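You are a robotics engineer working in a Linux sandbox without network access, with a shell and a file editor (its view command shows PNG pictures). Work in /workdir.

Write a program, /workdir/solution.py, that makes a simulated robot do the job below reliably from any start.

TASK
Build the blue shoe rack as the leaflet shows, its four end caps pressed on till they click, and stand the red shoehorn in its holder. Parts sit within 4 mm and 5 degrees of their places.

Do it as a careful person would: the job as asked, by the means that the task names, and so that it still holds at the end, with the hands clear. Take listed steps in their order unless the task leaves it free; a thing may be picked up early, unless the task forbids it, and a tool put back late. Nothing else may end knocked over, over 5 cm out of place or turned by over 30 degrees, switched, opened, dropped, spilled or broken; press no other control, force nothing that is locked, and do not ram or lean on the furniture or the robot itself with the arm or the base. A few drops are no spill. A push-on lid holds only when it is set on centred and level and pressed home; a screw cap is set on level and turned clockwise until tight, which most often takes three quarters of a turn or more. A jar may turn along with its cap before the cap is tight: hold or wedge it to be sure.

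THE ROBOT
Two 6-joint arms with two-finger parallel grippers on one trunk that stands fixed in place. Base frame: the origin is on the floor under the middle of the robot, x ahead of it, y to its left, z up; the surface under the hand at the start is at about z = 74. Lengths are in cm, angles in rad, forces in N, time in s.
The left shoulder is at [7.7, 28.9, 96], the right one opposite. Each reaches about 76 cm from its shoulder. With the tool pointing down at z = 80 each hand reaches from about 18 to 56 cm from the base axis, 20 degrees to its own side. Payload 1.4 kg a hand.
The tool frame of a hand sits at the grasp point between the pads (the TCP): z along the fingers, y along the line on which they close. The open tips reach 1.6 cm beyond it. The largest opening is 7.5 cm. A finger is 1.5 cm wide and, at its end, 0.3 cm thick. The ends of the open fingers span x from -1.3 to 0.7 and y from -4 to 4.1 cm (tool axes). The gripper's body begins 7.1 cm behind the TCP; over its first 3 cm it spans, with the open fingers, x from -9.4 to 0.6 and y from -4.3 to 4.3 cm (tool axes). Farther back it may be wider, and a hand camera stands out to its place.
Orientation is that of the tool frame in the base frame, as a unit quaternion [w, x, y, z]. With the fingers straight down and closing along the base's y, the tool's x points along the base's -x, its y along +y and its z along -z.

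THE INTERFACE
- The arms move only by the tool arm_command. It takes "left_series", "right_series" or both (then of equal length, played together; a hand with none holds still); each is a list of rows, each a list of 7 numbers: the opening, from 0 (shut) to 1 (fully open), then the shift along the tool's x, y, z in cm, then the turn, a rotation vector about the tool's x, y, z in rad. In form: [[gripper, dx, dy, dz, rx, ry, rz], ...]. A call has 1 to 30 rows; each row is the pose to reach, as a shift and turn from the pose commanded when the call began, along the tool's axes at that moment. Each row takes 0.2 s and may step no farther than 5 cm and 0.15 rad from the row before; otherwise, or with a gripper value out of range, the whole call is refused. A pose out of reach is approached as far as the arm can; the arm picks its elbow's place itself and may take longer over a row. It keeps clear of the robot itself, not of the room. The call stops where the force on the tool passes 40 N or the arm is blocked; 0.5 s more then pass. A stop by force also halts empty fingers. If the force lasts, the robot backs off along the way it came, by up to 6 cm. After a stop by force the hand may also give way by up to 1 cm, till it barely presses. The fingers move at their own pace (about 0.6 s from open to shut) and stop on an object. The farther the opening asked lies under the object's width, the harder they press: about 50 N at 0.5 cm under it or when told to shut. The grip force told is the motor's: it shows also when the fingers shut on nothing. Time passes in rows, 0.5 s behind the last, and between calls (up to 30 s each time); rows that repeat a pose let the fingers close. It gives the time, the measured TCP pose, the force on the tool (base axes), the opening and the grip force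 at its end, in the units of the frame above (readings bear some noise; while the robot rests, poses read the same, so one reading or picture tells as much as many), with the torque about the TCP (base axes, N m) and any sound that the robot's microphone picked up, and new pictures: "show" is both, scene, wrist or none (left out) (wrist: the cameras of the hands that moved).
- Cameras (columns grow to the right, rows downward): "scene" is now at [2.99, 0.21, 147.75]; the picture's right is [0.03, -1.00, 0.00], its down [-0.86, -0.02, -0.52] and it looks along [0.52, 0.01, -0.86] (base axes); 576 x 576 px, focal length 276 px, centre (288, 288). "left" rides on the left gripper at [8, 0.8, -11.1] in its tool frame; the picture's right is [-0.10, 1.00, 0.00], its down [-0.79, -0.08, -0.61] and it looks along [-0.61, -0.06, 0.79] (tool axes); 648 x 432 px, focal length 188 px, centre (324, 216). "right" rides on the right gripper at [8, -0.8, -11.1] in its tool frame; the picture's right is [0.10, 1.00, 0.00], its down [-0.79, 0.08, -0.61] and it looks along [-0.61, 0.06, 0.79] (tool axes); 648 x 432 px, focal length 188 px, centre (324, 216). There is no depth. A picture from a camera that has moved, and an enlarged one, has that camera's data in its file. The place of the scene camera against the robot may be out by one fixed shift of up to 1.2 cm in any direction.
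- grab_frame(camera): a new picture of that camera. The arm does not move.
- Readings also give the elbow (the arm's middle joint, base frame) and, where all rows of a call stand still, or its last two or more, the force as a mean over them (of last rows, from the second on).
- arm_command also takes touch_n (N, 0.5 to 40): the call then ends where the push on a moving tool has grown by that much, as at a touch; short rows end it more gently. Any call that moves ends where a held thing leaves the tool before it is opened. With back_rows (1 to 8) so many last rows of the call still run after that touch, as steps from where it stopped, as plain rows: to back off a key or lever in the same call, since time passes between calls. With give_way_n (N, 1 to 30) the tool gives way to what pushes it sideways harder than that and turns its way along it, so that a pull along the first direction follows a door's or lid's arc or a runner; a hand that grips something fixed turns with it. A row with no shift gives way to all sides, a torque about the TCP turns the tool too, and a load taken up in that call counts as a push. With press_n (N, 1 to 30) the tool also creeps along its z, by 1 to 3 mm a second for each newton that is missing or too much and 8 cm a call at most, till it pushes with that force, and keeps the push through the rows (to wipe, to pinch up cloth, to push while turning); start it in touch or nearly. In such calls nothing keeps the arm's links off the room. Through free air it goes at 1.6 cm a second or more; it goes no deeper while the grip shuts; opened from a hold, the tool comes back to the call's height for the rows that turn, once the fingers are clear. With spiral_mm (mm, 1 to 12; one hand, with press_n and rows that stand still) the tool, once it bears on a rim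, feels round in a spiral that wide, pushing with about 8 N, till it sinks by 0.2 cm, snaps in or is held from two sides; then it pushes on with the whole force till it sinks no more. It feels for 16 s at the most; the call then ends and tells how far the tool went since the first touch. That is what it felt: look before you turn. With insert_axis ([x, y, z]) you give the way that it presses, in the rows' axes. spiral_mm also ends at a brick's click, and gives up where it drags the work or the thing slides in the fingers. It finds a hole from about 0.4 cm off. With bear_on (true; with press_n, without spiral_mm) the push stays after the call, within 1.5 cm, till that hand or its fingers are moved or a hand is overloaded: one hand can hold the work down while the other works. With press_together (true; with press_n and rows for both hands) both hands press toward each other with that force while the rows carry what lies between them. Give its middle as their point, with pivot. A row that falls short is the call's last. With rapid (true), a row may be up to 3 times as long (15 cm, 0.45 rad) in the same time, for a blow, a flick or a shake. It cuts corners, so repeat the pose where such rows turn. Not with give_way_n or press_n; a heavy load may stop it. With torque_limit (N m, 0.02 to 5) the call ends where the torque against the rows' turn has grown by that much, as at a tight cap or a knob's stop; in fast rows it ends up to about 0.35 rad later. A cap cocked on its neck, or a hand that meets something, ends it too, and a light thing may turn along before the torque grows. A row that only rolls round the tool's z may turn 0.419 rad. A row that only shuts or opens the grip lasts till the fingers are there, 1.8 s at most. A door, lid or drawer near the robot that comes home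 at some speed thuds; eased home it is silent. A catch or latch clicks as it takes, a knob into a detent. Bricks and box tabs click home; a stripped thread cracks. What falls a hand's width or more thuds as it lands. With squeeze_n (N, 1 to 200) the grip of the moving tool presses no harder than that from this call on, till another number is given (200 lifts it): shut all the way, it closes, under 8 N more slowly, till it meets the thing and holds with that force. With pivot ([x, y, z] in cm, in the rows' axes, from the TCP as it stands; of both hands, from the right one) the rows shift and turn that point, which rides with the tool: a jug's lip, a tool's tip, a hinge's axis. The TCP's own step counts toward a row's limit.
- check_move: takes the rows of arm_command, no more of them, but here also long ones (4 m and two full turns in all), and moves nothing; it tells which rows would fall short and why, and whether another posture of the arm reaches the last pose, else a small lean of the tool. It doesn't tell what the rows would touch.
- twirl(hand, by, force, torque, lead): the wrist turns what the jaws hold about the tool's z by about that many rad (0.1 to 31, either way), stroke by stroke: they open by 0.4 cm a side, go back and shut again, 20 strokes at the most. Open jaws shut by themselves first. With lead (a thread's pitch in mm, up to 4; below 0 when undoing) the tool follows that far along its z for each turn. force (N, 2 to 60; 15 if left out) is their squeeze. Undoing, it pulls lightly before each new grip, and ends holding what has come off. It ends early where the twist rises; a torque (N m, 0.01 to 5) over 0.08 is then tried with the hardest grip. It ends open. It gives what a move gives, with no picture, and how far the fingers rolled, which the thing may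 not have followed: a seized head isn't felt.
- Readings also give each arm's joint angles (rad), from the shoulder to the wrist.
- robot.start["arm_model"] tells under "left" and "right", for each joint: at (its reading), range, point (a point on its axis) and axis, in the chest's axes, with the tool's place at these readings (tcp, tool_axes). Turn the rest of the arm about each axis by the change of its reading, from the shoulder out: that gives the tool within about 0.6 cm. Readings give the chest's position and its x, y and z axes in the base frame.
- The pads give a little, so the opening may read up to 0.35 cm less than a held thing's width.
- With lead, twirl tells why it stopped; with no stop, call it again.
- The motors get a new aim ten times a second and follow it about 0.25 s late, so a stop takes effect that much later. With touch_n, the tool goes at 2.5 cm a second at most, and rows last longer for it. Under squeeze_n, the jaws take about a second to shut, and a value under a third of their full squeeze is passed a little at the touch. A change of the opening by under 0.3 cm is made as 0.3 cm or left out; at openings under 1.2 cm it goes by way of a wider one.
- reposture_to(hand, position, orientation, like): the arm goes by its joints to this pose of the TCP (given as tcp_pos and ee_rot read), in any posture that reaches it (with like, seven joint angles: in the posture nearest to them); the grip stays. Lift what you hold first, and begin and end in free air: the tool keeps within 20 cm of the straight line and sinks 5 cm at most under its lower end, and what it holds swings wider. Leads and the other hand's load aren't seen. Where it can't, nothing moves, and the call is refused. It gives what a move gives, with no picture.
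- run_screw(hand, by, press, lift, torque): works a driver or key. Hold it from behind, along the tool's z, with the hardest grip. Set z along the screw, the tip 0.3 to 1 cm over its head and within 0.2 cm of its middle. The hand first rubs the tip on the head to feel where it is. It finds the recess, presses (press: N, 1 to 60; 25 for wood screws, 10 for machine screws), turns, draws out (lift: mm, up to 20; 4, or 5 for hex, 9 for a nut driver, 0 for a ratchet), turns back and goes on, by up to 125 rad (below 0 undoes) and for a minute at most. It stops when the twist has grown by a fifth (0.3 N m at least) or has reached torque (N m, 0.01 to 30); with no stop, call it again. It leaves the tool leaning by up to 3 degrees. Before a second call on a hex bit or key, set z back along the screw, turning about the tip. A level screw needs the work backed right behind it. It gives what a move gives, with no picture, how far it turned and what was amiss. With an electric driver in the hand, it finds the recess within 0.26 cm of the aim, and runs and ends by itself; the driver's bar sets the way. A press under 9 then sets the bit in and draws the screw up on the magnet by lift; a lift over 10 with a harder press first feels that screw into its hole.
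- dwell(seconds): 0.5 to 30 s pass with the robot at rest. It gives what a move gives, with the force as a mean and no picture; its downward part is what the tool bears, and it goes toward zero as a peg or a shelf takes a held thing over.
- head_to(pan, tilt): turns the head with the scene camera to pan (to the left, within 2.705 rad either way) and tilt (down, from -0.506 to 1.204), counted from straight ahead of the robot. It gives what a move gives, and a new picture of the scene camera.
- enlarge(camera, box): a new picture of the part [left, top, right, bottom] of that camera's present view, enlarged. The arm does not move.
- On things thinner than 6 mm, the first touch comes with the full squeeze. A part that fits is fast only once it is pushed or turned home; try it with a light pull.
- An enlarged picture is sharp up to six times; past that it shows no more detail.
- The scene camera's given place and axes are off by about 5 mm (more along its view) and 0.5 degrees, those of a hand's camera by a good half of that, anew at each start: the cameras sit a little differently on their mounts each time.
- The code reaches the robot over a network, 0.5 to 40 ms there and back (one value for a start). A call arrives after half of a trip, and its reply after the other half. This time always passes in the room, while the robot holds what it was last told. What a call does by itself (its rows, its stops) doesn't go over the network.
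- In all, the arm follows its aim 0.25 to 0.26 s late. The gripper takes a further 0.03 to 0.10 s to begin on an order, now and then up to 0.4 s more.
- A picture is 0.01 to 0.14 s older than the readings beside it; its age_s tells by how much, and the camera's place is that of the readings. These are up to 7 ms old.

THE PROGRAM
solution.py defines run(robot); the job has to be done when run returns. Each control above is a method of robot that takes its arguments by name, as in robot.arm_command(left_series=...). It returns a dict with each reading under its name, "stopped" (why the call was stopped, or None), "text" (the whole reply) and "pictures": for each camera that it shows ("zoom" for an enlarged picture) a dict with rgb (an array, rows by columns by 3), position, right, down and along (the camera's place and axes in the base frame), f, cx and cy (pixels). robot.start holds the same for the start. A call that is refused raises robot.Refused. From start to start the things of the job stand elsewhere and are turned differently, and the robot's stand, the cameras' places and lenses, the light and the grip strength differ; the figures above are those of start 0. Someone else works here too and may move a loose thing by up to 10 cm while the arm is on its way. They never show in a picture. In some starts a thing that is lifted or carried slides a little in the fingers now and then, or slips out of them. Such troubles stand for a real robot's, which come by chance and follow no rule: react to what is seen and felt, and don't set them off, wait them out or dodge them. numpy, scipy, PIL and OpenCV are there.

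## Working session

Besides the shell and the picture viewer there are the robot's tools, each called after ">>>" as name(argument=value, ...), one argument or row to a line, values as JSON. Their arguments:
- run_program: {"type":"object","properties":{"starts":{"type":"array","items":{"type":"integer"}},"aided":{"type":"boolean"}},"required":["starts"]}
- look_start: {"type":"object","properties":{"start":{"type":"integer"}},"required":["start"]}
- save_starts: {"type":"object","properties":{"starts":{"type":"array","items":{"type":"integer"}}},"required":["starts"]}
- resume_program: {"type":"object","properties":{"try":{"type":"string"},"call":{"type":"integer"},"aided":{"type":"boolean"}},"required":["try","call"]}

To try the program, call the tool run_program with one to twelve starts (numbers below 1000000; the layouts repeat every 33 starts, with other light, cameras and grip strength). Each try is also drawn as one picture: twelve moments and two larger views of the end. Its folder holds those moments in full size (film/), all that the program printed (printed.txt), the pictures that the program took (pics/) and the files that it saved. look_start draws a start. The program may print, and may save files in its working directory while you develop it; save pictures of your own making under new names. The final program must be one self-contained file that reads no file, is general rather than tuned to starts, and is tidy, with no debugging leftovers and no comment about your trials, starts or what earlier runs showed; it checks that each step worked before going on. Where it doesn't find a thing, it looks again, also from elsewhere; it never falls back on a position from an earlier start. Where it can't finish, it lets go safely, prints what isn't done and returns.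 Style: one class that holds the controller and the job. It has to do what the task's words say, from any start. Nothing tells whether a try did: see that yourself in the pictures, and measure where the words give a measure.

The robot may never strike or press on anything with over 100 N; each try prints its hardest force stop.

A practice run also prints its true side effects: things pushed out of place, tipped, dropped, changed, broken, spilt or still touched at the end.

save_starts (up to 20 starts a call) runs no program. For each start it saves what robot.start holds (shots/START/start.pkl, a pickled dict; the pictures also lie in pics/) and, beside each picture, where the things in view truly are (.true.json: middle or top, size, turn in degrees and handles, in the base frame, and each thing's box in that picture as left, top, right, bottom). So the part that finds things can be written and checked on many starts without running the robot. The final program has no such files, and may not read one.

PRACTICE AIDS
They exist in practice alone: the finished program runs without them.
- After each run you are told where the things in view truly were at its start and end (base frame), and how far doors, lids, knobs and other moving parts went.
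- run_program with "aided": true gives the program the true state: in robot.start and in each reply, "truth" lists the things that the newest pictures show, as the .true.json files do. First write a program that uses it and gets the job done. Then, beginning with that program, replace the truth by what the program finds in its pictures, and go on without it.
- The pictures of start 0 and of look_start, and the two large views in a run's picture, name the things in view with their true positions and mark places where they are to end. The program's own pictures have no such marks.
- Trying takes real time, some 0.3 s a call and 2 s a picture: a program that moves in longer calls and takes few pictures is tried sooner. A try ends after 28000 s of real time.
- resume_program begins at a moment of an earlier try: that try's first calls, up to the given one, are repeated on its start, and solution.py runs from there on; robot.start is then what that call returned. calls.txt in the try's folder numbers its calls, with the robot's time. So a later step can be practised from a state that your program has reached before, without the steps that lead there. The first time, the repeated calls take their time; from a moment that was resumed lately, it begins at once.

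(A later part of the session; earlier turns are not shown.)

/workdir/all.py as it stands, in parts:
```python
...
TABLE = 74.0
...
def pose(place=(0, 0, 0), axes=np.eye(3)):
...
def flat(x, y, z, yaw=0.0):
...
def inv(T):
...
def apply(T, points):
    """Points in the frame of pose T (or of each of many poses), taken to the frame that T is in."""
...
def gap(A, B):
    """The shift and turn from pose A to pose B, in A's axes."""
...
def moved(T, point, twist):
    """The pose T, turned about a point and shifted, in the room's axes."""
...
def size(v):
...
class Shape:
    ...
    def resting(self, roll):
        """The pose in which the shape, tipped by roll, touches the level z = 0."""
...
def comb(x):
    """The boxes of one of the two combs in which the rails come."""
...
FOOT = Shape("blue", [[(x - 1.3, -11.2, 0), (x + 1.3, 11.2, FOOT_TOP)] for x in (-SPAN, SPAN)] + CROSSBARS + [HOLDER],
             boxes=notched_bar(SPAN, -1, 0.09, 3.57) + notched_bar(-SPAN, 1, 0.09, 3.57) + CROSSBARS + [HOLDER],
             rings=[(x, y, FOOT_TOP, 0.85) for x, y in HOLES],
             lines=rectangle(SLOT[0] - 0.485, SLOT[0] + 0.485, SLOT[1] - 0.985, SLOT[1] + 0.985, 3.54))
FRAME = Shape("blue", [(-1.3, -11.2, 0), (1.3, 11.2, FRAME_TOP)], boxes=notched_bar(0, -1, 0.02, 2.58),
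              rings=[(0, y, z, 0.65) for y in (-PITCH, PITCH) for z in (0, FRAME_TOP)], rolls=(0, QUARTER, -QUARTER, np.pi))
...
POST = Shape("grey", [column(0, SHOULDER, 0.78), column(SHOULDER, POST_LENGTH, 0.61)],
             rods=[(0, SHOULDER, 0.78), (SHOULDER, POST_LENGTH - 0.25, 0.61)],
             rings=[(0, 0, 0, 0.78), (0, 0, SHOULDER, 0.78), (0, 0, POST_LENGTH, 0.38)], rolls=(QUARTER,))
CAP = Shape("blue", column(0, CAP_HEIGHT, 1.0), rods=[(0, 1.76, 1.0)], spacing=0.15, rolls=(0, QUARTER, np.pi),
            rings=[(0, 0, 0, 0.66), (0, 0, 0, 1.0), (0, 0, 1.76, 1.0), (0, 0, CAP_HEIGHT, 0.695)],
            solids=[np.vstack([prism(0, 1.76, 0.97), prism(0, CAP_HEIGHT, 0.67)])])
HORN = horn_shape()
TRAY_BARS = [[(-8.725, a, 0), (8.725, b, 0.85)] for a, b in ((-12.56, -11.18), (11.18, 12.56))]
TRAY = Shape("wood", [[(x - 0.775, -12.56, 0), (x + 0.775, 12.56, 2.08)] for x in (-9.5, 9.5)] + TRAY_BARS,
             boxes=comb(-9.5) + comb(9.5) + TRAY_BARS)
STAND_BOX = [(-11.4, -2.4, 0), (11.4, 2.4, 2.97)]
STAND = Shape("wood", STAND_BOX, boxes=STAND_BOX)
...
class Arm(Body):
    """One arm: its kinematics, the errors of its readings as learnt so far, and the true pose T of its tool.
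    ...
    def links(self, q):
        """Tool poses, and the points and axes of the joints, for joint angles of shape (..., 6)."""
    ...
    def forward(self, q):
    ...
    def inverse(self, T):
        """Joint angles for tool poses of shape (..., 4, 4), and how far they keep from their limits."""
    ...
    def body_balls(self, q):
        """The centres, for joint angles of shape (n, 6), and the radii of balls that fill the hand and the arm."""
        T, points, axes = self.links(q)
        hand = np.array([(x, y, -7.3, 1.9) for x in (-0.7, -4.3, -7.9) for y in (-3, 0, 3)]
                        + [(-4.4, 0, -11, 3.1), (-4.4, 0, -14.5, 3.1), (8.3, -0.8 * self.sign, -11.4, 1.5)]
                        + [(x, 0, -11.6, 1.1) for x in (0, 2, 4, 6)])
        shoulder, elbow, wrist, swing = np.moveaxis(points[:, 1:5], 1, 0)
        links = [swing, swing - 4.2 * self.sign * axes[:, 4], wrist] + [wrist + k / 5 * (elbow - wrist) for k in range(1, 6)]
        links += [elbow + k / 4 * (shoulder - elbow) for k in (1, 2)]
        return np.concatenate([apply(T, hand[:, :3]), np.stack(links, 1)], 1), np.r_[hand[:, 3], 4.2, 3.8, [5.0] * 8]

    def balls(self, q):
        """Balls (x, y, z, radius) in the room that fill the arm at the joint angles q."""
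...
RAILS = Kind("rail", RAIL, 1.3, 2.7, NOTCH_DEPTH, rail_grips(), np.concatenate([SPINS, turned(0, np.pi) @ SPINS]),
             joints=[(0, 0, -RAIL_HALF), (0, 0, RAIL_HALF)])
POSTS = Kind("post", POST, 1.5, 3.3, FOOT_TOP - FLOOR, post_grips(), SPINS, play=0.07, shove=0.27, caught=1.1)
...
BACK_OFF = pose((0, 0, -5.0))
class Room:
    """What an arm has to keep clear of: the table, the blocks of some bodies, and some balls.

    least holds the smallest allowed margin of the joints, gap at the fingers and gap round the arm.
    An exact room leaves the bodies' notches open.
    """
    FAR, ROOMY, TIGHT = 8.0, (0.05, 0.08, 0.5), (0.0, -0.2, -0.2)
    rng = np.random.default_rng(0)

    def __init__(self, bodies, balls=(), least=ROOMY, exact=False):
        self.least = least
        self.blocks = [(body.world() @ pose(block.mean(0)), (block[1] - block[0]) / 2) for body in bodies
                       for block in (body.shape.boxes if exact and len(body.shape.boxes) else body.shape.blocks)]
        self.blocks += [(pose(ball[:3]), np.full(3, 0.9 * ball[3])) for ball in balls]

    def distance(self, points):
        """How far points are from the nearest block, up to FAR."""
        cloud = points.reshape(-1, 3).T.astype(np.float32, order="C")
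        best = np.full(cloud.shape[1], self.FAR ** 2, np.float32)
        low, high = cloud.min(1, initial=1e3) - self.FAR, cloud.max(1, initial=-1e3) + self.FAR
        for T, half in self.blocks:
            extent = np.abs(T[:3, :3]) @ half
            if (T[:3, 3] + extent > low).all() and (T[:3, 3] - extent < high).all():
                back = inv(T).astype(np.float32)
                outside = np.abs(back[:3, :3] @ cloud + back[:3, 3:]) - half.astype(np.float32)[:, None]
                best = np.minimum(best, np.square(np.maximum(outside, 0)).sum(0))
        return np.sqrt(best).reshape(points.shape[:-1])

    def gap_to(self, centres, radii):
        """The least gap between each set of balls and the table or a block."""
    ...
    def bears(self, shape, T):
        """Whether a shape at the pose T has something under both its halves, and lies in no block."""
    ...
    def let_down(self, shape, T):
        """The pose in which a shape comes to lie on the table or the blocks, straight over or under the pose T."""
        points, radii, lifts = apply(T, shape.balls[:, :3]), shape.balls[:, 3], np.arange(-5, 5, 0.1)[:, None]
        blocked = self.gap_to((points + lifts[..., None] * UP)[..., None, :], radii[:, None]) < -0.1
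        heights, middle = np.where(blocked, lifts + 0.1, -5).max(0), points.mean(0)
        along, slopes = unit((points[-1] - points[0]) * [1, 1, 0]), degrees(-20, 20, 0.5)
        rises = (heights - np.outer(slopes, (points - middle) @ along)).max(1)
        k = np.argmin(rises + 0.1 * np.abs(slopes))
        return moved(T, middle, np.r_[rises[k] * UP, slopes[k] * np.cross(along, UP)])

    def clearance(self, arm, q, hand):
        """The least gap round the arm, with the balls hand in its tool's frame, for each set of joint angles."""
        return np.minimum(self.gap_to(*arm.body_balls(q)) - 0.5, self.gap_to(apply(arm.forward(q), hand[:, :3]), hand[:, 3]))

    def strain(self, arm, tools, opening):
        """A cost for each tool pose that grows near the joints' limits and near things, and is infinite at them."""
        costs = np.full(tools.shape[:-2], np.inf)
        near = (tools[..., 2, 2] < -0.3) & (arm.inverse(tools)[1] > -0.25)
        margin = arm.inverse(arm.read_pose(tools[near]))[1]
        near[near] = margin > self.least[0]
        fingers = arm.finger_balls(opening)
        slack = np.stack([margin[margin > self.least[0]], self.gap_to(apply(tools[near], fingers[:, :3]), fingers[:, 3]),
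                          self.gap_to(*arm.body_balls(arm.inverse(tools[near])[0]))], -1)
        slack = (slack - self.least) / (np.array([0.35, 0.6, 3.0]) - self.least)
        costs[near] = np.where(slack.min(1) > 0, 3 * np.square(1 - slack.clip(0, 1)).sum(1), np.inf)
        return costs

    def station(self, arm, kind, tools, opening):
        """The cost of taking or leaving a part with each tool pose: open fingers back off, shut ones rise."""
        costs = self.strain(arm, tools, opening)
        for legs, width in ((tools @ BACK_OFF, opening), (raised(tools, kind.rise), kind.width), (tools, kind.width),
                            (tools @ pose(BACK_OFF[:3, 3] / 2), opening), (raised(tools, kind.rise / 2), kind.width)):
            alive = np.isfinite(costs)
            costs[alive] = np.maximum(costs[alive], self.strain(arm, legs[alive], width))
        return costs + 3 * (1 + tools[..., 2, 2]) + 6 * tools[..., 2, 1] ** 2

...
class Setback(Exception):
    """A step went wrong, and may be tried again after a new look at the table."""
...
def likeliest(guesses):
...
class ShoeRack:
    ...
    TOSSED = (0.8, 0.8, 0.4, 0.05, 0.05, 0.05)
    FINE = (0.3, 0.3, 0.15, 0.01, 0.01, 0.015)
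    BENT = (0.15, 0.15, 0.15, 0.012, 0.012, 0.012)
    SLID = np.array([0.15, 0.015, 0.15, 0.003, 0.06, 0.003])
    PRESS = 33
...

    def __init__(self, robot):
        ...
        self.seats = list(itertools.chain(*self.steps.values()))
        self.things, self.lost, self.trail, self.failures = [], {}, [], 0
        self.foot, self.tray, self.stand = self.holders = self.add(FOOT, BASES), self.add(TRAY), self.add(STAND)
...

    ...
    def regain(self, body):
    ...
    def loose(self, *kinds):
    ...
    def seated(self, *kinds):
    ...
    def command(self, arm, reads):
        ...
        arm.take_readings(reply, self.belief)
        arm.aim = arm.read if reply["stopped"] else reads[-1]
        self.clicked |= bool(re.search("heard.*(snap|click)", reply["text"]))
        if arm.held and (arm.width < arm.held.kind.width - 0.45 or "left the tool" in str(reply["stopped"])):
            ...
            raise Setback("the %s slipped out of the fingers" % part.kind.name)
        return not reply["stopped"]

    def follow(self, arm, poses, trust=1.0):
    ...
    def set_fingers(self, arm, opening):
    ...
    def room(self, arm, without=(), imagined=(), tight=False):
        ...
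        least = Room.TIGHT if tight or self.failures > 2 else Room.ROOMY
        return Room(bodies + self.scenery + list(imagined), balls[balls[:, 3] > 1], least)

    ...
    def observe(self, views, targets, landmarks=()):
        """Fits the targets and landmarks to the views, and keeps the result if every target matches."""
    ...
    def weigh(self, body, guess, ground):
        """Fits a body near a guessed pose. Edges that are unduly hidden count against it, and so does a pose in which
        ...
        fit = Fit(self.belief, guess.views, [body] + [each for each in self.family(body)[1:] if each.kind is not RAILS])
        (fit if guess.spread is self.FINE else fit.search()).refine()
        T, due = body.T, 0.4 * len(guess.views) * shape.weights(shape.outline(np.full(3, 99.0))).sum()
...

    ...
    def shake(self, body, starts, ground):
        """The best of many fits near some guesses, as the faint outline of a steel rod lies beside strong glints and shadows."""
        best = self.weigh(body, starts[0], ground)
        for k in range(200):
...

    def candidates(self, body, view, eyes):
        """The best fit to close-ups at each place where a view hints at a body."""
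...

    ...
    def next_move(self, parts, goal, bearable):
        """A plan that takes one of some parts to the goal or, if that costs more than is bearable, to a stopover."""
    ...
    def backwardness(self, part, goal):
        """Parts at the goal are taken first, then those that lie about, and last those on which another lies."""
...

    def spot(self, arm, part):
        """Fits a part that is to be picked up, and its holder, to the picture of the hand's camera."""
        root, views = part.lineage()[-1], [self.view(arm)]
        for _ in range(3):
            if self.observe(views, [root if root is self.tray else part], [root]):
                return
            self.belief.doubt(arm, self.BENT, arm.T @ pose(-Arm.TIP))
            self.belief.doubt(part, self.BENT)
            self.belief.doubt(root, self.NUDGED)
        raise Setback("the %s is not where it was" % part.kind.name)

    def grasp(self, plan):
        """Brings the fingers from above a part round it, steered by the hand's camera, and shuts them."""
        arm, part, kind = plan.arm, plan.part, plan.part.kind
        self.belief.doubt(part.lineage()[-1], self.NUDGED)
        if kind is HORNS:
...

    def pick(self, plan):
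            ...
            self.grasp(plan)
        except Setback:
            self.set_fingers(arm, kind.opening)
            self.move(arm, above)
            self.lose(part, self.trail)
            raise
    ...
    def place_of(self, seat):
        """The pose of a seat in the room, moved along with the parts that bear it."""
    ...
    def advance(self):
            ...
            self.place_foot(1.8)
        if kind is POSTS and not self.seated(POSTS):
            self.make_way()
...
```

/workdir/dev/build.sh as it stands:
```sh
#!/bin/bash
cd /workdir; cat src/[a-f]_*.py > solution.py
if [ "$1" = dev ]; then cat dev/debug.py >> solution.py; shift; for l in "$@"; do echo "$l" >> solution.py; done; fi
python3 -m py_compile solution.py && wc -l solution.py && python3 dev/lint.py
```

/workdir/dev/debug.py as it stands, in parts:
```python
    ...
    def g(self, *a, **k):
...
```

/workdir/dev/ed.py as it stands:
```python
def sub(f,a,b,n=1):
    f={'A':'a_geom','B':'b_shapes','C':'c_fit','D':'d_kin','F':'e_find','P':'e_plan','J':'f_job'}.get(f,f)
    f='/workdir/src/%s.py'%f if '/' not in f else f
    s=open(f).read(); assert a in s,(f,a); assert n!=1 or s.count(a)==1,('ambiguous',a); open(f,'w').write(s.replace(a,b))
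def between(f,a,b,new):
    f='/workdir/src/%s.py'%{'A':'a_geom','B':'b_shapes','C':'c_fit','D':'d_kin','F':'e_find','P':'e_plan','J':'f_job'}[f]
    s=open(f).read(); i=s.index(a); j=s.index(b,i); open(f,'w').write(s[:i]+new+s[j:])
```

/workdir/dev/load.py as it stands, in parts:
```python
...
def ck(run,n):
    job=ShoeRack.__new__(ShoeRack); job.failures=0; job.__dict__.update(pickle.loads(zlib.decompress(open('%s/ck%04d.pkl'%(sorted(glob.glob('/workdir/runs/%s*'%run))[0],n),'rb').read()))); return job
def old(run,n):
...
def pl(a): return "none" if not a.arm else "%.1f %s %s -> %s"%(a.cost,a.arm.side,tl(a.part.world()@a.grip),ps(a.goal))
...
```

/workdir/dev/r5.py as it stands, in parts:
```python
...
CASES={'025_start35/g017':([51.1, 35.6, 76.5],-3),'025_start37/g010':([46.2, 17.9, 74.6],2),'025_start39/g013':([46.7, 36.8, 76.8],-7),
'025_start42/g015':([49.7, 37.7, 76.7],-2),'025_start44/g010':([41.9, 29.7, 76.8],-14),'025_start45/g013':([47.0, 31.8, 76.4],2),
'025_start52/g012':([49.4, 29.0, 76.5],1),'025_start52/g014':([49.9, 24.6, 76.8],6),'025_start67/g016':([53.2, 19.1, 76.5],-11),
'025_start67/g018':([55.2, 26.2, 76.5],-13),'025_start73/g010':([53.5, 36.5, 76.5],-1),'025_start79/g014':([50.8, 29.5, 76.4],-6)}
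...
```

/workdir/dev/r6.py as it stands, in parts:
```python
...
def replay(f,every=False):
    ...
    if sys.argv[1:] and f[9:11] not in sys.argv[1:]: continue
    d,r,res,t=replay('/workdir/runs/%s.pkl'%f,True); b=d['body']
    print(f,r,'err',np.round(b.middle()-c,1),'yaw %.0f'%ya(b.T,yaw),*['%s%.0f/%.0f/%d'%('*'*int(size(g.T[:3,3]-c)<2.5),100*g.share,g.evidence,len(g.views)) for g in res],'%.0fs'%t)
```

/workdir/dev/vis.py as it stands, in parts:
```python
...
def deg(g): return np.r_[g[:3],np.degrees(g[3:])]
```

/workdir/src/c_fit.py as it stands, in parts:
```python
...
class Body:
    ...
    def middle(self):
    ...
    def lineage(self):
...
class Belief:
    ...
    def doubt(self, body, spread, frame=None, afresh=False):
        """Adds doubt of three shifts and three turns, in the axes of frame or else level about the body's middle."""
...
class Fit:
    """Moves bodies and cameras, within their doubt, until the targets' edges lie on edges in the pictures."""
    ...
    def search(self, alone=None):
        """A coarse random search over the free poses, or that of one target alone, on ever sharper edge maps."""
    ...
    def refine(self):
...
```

```bash
cd /workdir/dev && cat > /tmp/e.py <<'E'
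from ed import *
between('J','    def spot(self','    def grasp(self','''    def spot(self, arm, part):
        """Fits a part that is to be picked up, and its holder, to the picture of the hand's camera.

        In the hand's shadow a part may show no colour, so one of the tries goes by edges alone.
        """
        root, view = part.lineage()[-1], self.view(arm)
        for view.coloured in (True, False, True):
            if self.observe([view], [root if root is self.tray else part], [root] + [self.tray] * (part.kind is RAILS)):
                return
            self.belief.doubt(arm, self.BENT, arm.T @ pose(-Arm.TIP))
            self.belief.doubt(part, self.BENT)
            self.belief.doubt(root, self.NUDGED)
        raise Setback("the %s is not where it was" % part.kind.name)

''')
sub('B','''boxes=comb(-9.5) + comb(9.5) + TRAY_BARS)''','''boxes=comb(-9.5) + comb(9.5) + TRAY_BARS, match=0.5)''')
between('J','''        arm.aim = arm.read if reply["stopped"]''','''        self.clicked |=''','''        stopped = reply["stopped"] or "out of reach" in reply["text"] and size(gap(arm.read, reads[-1])[:3]) > 2
        arm.aim = arm.read if stopped else reads[-1]
''')
sub('J','''        return not reply["stopped"]
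''','''        return not stopped
''')
sub('J','self.things, self.lost, self.trail, self.failures = [], {}, [], 0','self.things, self.lost, self.trail, self.shunned, self.failures = [], {}, [], [], 0')
sub('J','''balls[balls[:, 3] > 1], least)''','''balls[balls[:, 3] > 1], least, self.shunned)''')
sub('J','''        except Setback:
            self.set_fingers(arm, kind.opening)
''','''        except Setback:
            self.shunned.append(above @ inv(BACK_OFF))
            self.set_fingers(arm, kind.opening)
''')
sub('J','if kind is POSTS and not self.seated(POSTS):','if kind is POSTS and not self.seated(POSTS) and self.failures < 4:')
sub('P','''    An exact room leaves the bodies' notches open.
''','''    Grips near the shunned tool poses cost more. An exact room leaves the bodies' notches open.
''')
sub('P','''    FAR, ROOMY, TIGHT = 8.0, (0.05, 0.08, 0.5), (0.0, -0.2, -0.2)
''','''    FAR = 8.0
    AMPLE, ROOMY, TIGHT = np.array([(0.35, 0.6, 3.0), (0.05, 0.08, 0.5), (0.0, -0.2, -0.2)])
''')
sub('P','''least=ROOMY, exact=False):
        self.least = least
''','''least=ROOMY, shunned=(), exact=False):
        self.least, self.shunned = least, shunned
''')
between('P','    def clearance(self','    def strain(self','''    def arm_gap(self, arm, q):
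        """The least gap round the arm without its fingers, or between its camera and its shoulder."""
        centres, radii = arm.body_balls(q)
        return np.minimum(self.gap_to(centres, radii), size(centres[:, 0] - arm.base - (2, 0, 0)) - 7.5)

    def clearance(self, arm, q, hand):
        """The least gap round the arm, with the balls hand in its tool's frame, for each set of joint angles."""
        return np.minimum(self.arm_gap(arm, q) - 0.5, self.gap_to(apply(arm.forward(q), hand[:, :3]), hand[:, 3]))

''')
between('P','''                          self.gap_to(*arm.body_balls(arm.inverse''','''    def station(self''','''                          self.arm_gap(arm, arm.inverse(tools[near])[0])], -1)
        lack = np.maximum(self.AMPLE - slack, 0) / (self.AMPLE - self.ROOMY)
        costs[near] = np.where((slack > self.least).all(1), (3 * lack ** 2 + 5 * (lack > 1)).sum(1), np.inf)
        return costs

''')
sub('P','''        return costs + 3 * (1 + tools''','''        for T in self.shunned:
            costs += 5 * (np.linalg.norm((tools - T) * [1.6, 1.6, 1.6, 0.4], axis=(-2, -1)) < 1)
        return costs + 3 * (1 + tools''')
between('D','''        """The centres, for joint angles''','''        shoulder, elbow, wrist, swing = np.moveaxis(points[:, 1:5], 1, 0)''','''        """The centres, for joint angles of shape (n, 6), and the radii of balls that fill the camera, the hand and the arm."""
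        T, points, axes = self.links(q)
        hand = np.array([(8.3, -0.8 * self.sign, -11.4, 1.5), (-4.4, 0, -11, 3.1), (-4.4, 0, -14.5, 3.1)]
                        + [(x, y, -7.3, 1.9) for x in (-0.7, -4.3, -7.9) for y in (-3, 0, 3)]
                        + [(x, 0, -11.6, 1.1) for x in (0, 2, 4, 6)])
''')
E
PYTHONPATH=. python3 /tmp/e.py; sed -i 's/job.failures=0;/job.failures=0; job.shunned=[];/' load.py; cd ..; dev/build.sh; cd dev; cat > r8.py <<'E'
from r6 import *
for f,(c,yaw) in CASES.items():
    if f[9:11] not in sys.argv[1:]: continue
    d,r,res,t=replay('/workdir/runs/%s.pkl'%f); b=d['body']; job=d['job']
    print(f,r,'err',np.round(b.middle()-c,1),*['%.0f/%.0f/%d'%(100*g.share,g.evidence,len(g.views)) for g in res],'%.0fs'%t)
    if r:
        job.regain(b); seat=[s for s in job.seats if s.kind is RAILS and not s.part][-1]
        p=job.next_move([b],job.place_of(seat),9); print('    ',pl(p), p.arm and inv(p.grip)[:3,3], [job.backwardness(x,job.place_of(seat)) for x in job.loose(RAILS)])
E
(python3 r8.py 39 44 42 45 > /tmp/a.txt & python3 r8.py 73 79 37 67; wait; cat /tmp/a.txt)
```

```text
2011 solution.py
unused: [] long lines: [1401]
025_start37/g010 True err [ 0.4  0.2 -0.3] 73/225/3 0/63/3 0/-2/3 0/-32/3 47s
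     none None [2, 2, 2, 2, 2, 2, 1]
025_start67/g016 True err [-0.8 -0.5  0.1] 73/205/3 0/-157/3 0/-177/3 0/43/2 53s
     2.3 left (49.3 19.2 77.0|h-11 t22 l-0) -> (42.8 -2.5 91.8|-54 up0.00) [-2.819 -0.     1.626] [2, 2, 2, 2, 2, 2, 1]
025_start67/g018 True err [-0.6 -0.4 -0.1] 83/281/3 18s
     0.3 left (54.5 25.8 76.9|h-14 t18 l-0) -> (42.8 -2.6 91.8|-54 up0.00) [ 0.  -0.   0.6] [2, 2, 1, 1]
025_start73/g010 True err [-0.6  0.4 -0. ] 0/10/2 77/123/2 9s
     3.7 left (49.6 36.9 76.9|h-1 t22 l0) -> (43.1 0.8 91.7|-42 up0.00) [-2.819 -0.     1.626] [2, 2, 3, 2, 2, 2, 1]
025_start79/g014 True err [-1.3 -0.4  0.2] 65/94/3 0/-86/3 0/-108/3 0/-130/3 23s
     14.3 left (49.0 28.5 77.7|h-8 t34 l30) -> (43.4 -0.2 91.7|-58 up0.00) [-0.    -0.     1.371] [2, 2, 3, 2, 2, 2, 1]
025_start39/g013 True err [ 0.4 -0.1 -0.1] 64/99/3 0/-42/2 0/-102/3 0/-35/2 38s
     none None [2, 3, 3, 2, 2, 2, 1]
025_start42/g015 True err [ 0.9 -0.7 -0.1] 0/56/2 78/188/3 38s
     0.4 left (50.4 37.0 77.2|h-2 t22 l0) -> (39.7 -4.6 91.8|-54 up0.00) [-0.   0.   0.6] [2, 2, 1]
025_start44/g010 True err [-0.1  0.7 -0. ] 80/205/3 23s
     13.9 left (41.5 31.1 77.9|h-13 t35 l-30) -> (42.3 -0.2 91.8|-54 up0.00) [-0.    -0.     1.371] [2, 2, 3, 2, 2, 2, 1]
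025_start45/g013 True err [ 1.2 -0.4 -0.1] 79/140/2 13s
     0.3 left (48.0 31.4 76.8|h1 t17 l0) -> (41.6 -2.4 91.8|-50 up0.00) [0.  0.  0.6] [2, 2, 1]
```

```bash
cd /workdir/dev && cat > /tmp/e.py <<'E'
from ed import *
sub('P','''        """How far points are from the nearest block, up to FAR."""''','''        """How far points are from the nearest block, up to FAR, or below zero how deep they are in it."""''')
sub('P','''np.square(np.maximum(outside, 0)).sum(0))
        return np.sqrt(best).reshape(points.shape[:-1])''','''np.square(np.maximum(outside, 0)).sum(0) + np.minimum(outside.max(0), 0))
        return (np.sqrt(best.clip(0)) + best.clip(max=0)).reshape(points.shape[:-1])''')
sub('P','(0.0, -0.2, -0.2)])','(0.0, -0.55, -0.2)])')
sub('P','radii[:, None]) < -0.1','radii[:, None]) < -0.05')
sub('J','(fit if guess.spread is self.FINE else fit.search()).refine()','(fit if shape.colour == "grey" else fit.search()).refine()')
sub('J','    FINE = (0.3, 0.3, 0.15, 0.01, 0.01, 0.015)\n','    PERCHED = (0.3, 0.3, 0.15, 0.01, 0.01, 0.015)\n')
between('J','        best = self.weigh(body, starts[0], ground)','    def candidates(self','''        shape, best = body.shape, starts[0]
        for k in range(200):
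            if k < 100 or best.share > 0.6:
                start, scale = (starts[k % len(starts)], 1) if k < 100 else (best, Fit.rng.uniform(0.2, 1))
                T = moved(start.T, apply(start.T, shape.middle), scale * Fit.rng.normal(0, (0.7, 0.7, 0, 0, 0, 0.03)))
                T = ground.let_down(shape, T)
                spread = self.PERCHED if apply(T, shape.middle)[2] > TABLE + 1 else self.NUDGED
                best = likeliest([best, self.weigh(body, start._replace(T=T, spread=spread), ground)])
        return best._replace(share=(best.share - 0.1) * (best.evidence > 80))

''')
E
PYTHONPATH=. python3 /tmp/e.py; sed -i "s/p=job.next_move(\[b\],job.place_of(seat),9); /p=job.next_move([b],job.place_of(seat),9)\n        if not p.arm: job.failures=3; print('tight'); p=job.next_move([b],job.place_of(seat),9)\n        /" r8.py; (python3 r8.py 39 > /tmp/a.txt & python3 r8.py 37; wait; cat /tmp/a.txt); python3 -c "
from load import *
for s in (POST,FRAME,CAP,HORN,FOOT,TRAY,STAND):
  for r in s.rolls:
    T=flat(40,0,74,0.3)@s.resting(r); print(deg(gap(T,Room([]).let_down(s,T))), Room([]).bears(s,T))"
```

```text
025_start37/g010 True err [0.2 0.1 0. ] 71/205/3 0/67/3 0/5/3 0/-31/3 46s
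     8.3 left (45.9 18.0 75.9|h2 t20 l-0) -> (42.5 1.6 91.7|-62 up0.00) [0.    0.    1.371] [2, 2, 2, 2, 2, 2, 1]
025_start39/g013 True err [ 0.4 -0.3  0.3] 65/98/3 0/-44/2 0/-102/3 0/-27/2 37s
tight
     23.7 left (46.6 36.6 78.4|h-7 t20 l0) -> (43.6 -0.5 91.8|-50 up0.00) [-0.    -0.     1.371] [2, 2, 3, 2, 2, 2, 1]
[ 0.  0.  0. -0. -0.  0.] True
[ 0.  0. -0.  0.  0.  0.] True
[ 0.  0.  0. -0. -0.  0.] True
[-0.  0.  0.  0.  0.  0.] True
[ 0.  0.  0.  0. -0. -0.] True
[ 0.  0. -0.  0.  0.  0.] True
[ 0. -0.  0. -0. -0.  0.] True
[ 0.  0.  0.  0. -0. -0.] True
[ 0.  0.  0. -0. -0.  0.] True
[ 0.058 -0.    -0.001 -0.    -0.495  0.068] True
[ 0.  0. -0.  0.  0.  0.] True
[ 0.  0. -0.  0.  0.  0.] True
[ 0.  0. -0.  0.  0.  0.] True
```

```bash
cd /workdir && dev/build.sh dev 'DROPS={("rail",2):(3,10),("side frame",1):(3,10),("rail",7):(3,10)}'
```

```text
2195 solution.py
unused: [] long lines: []
```

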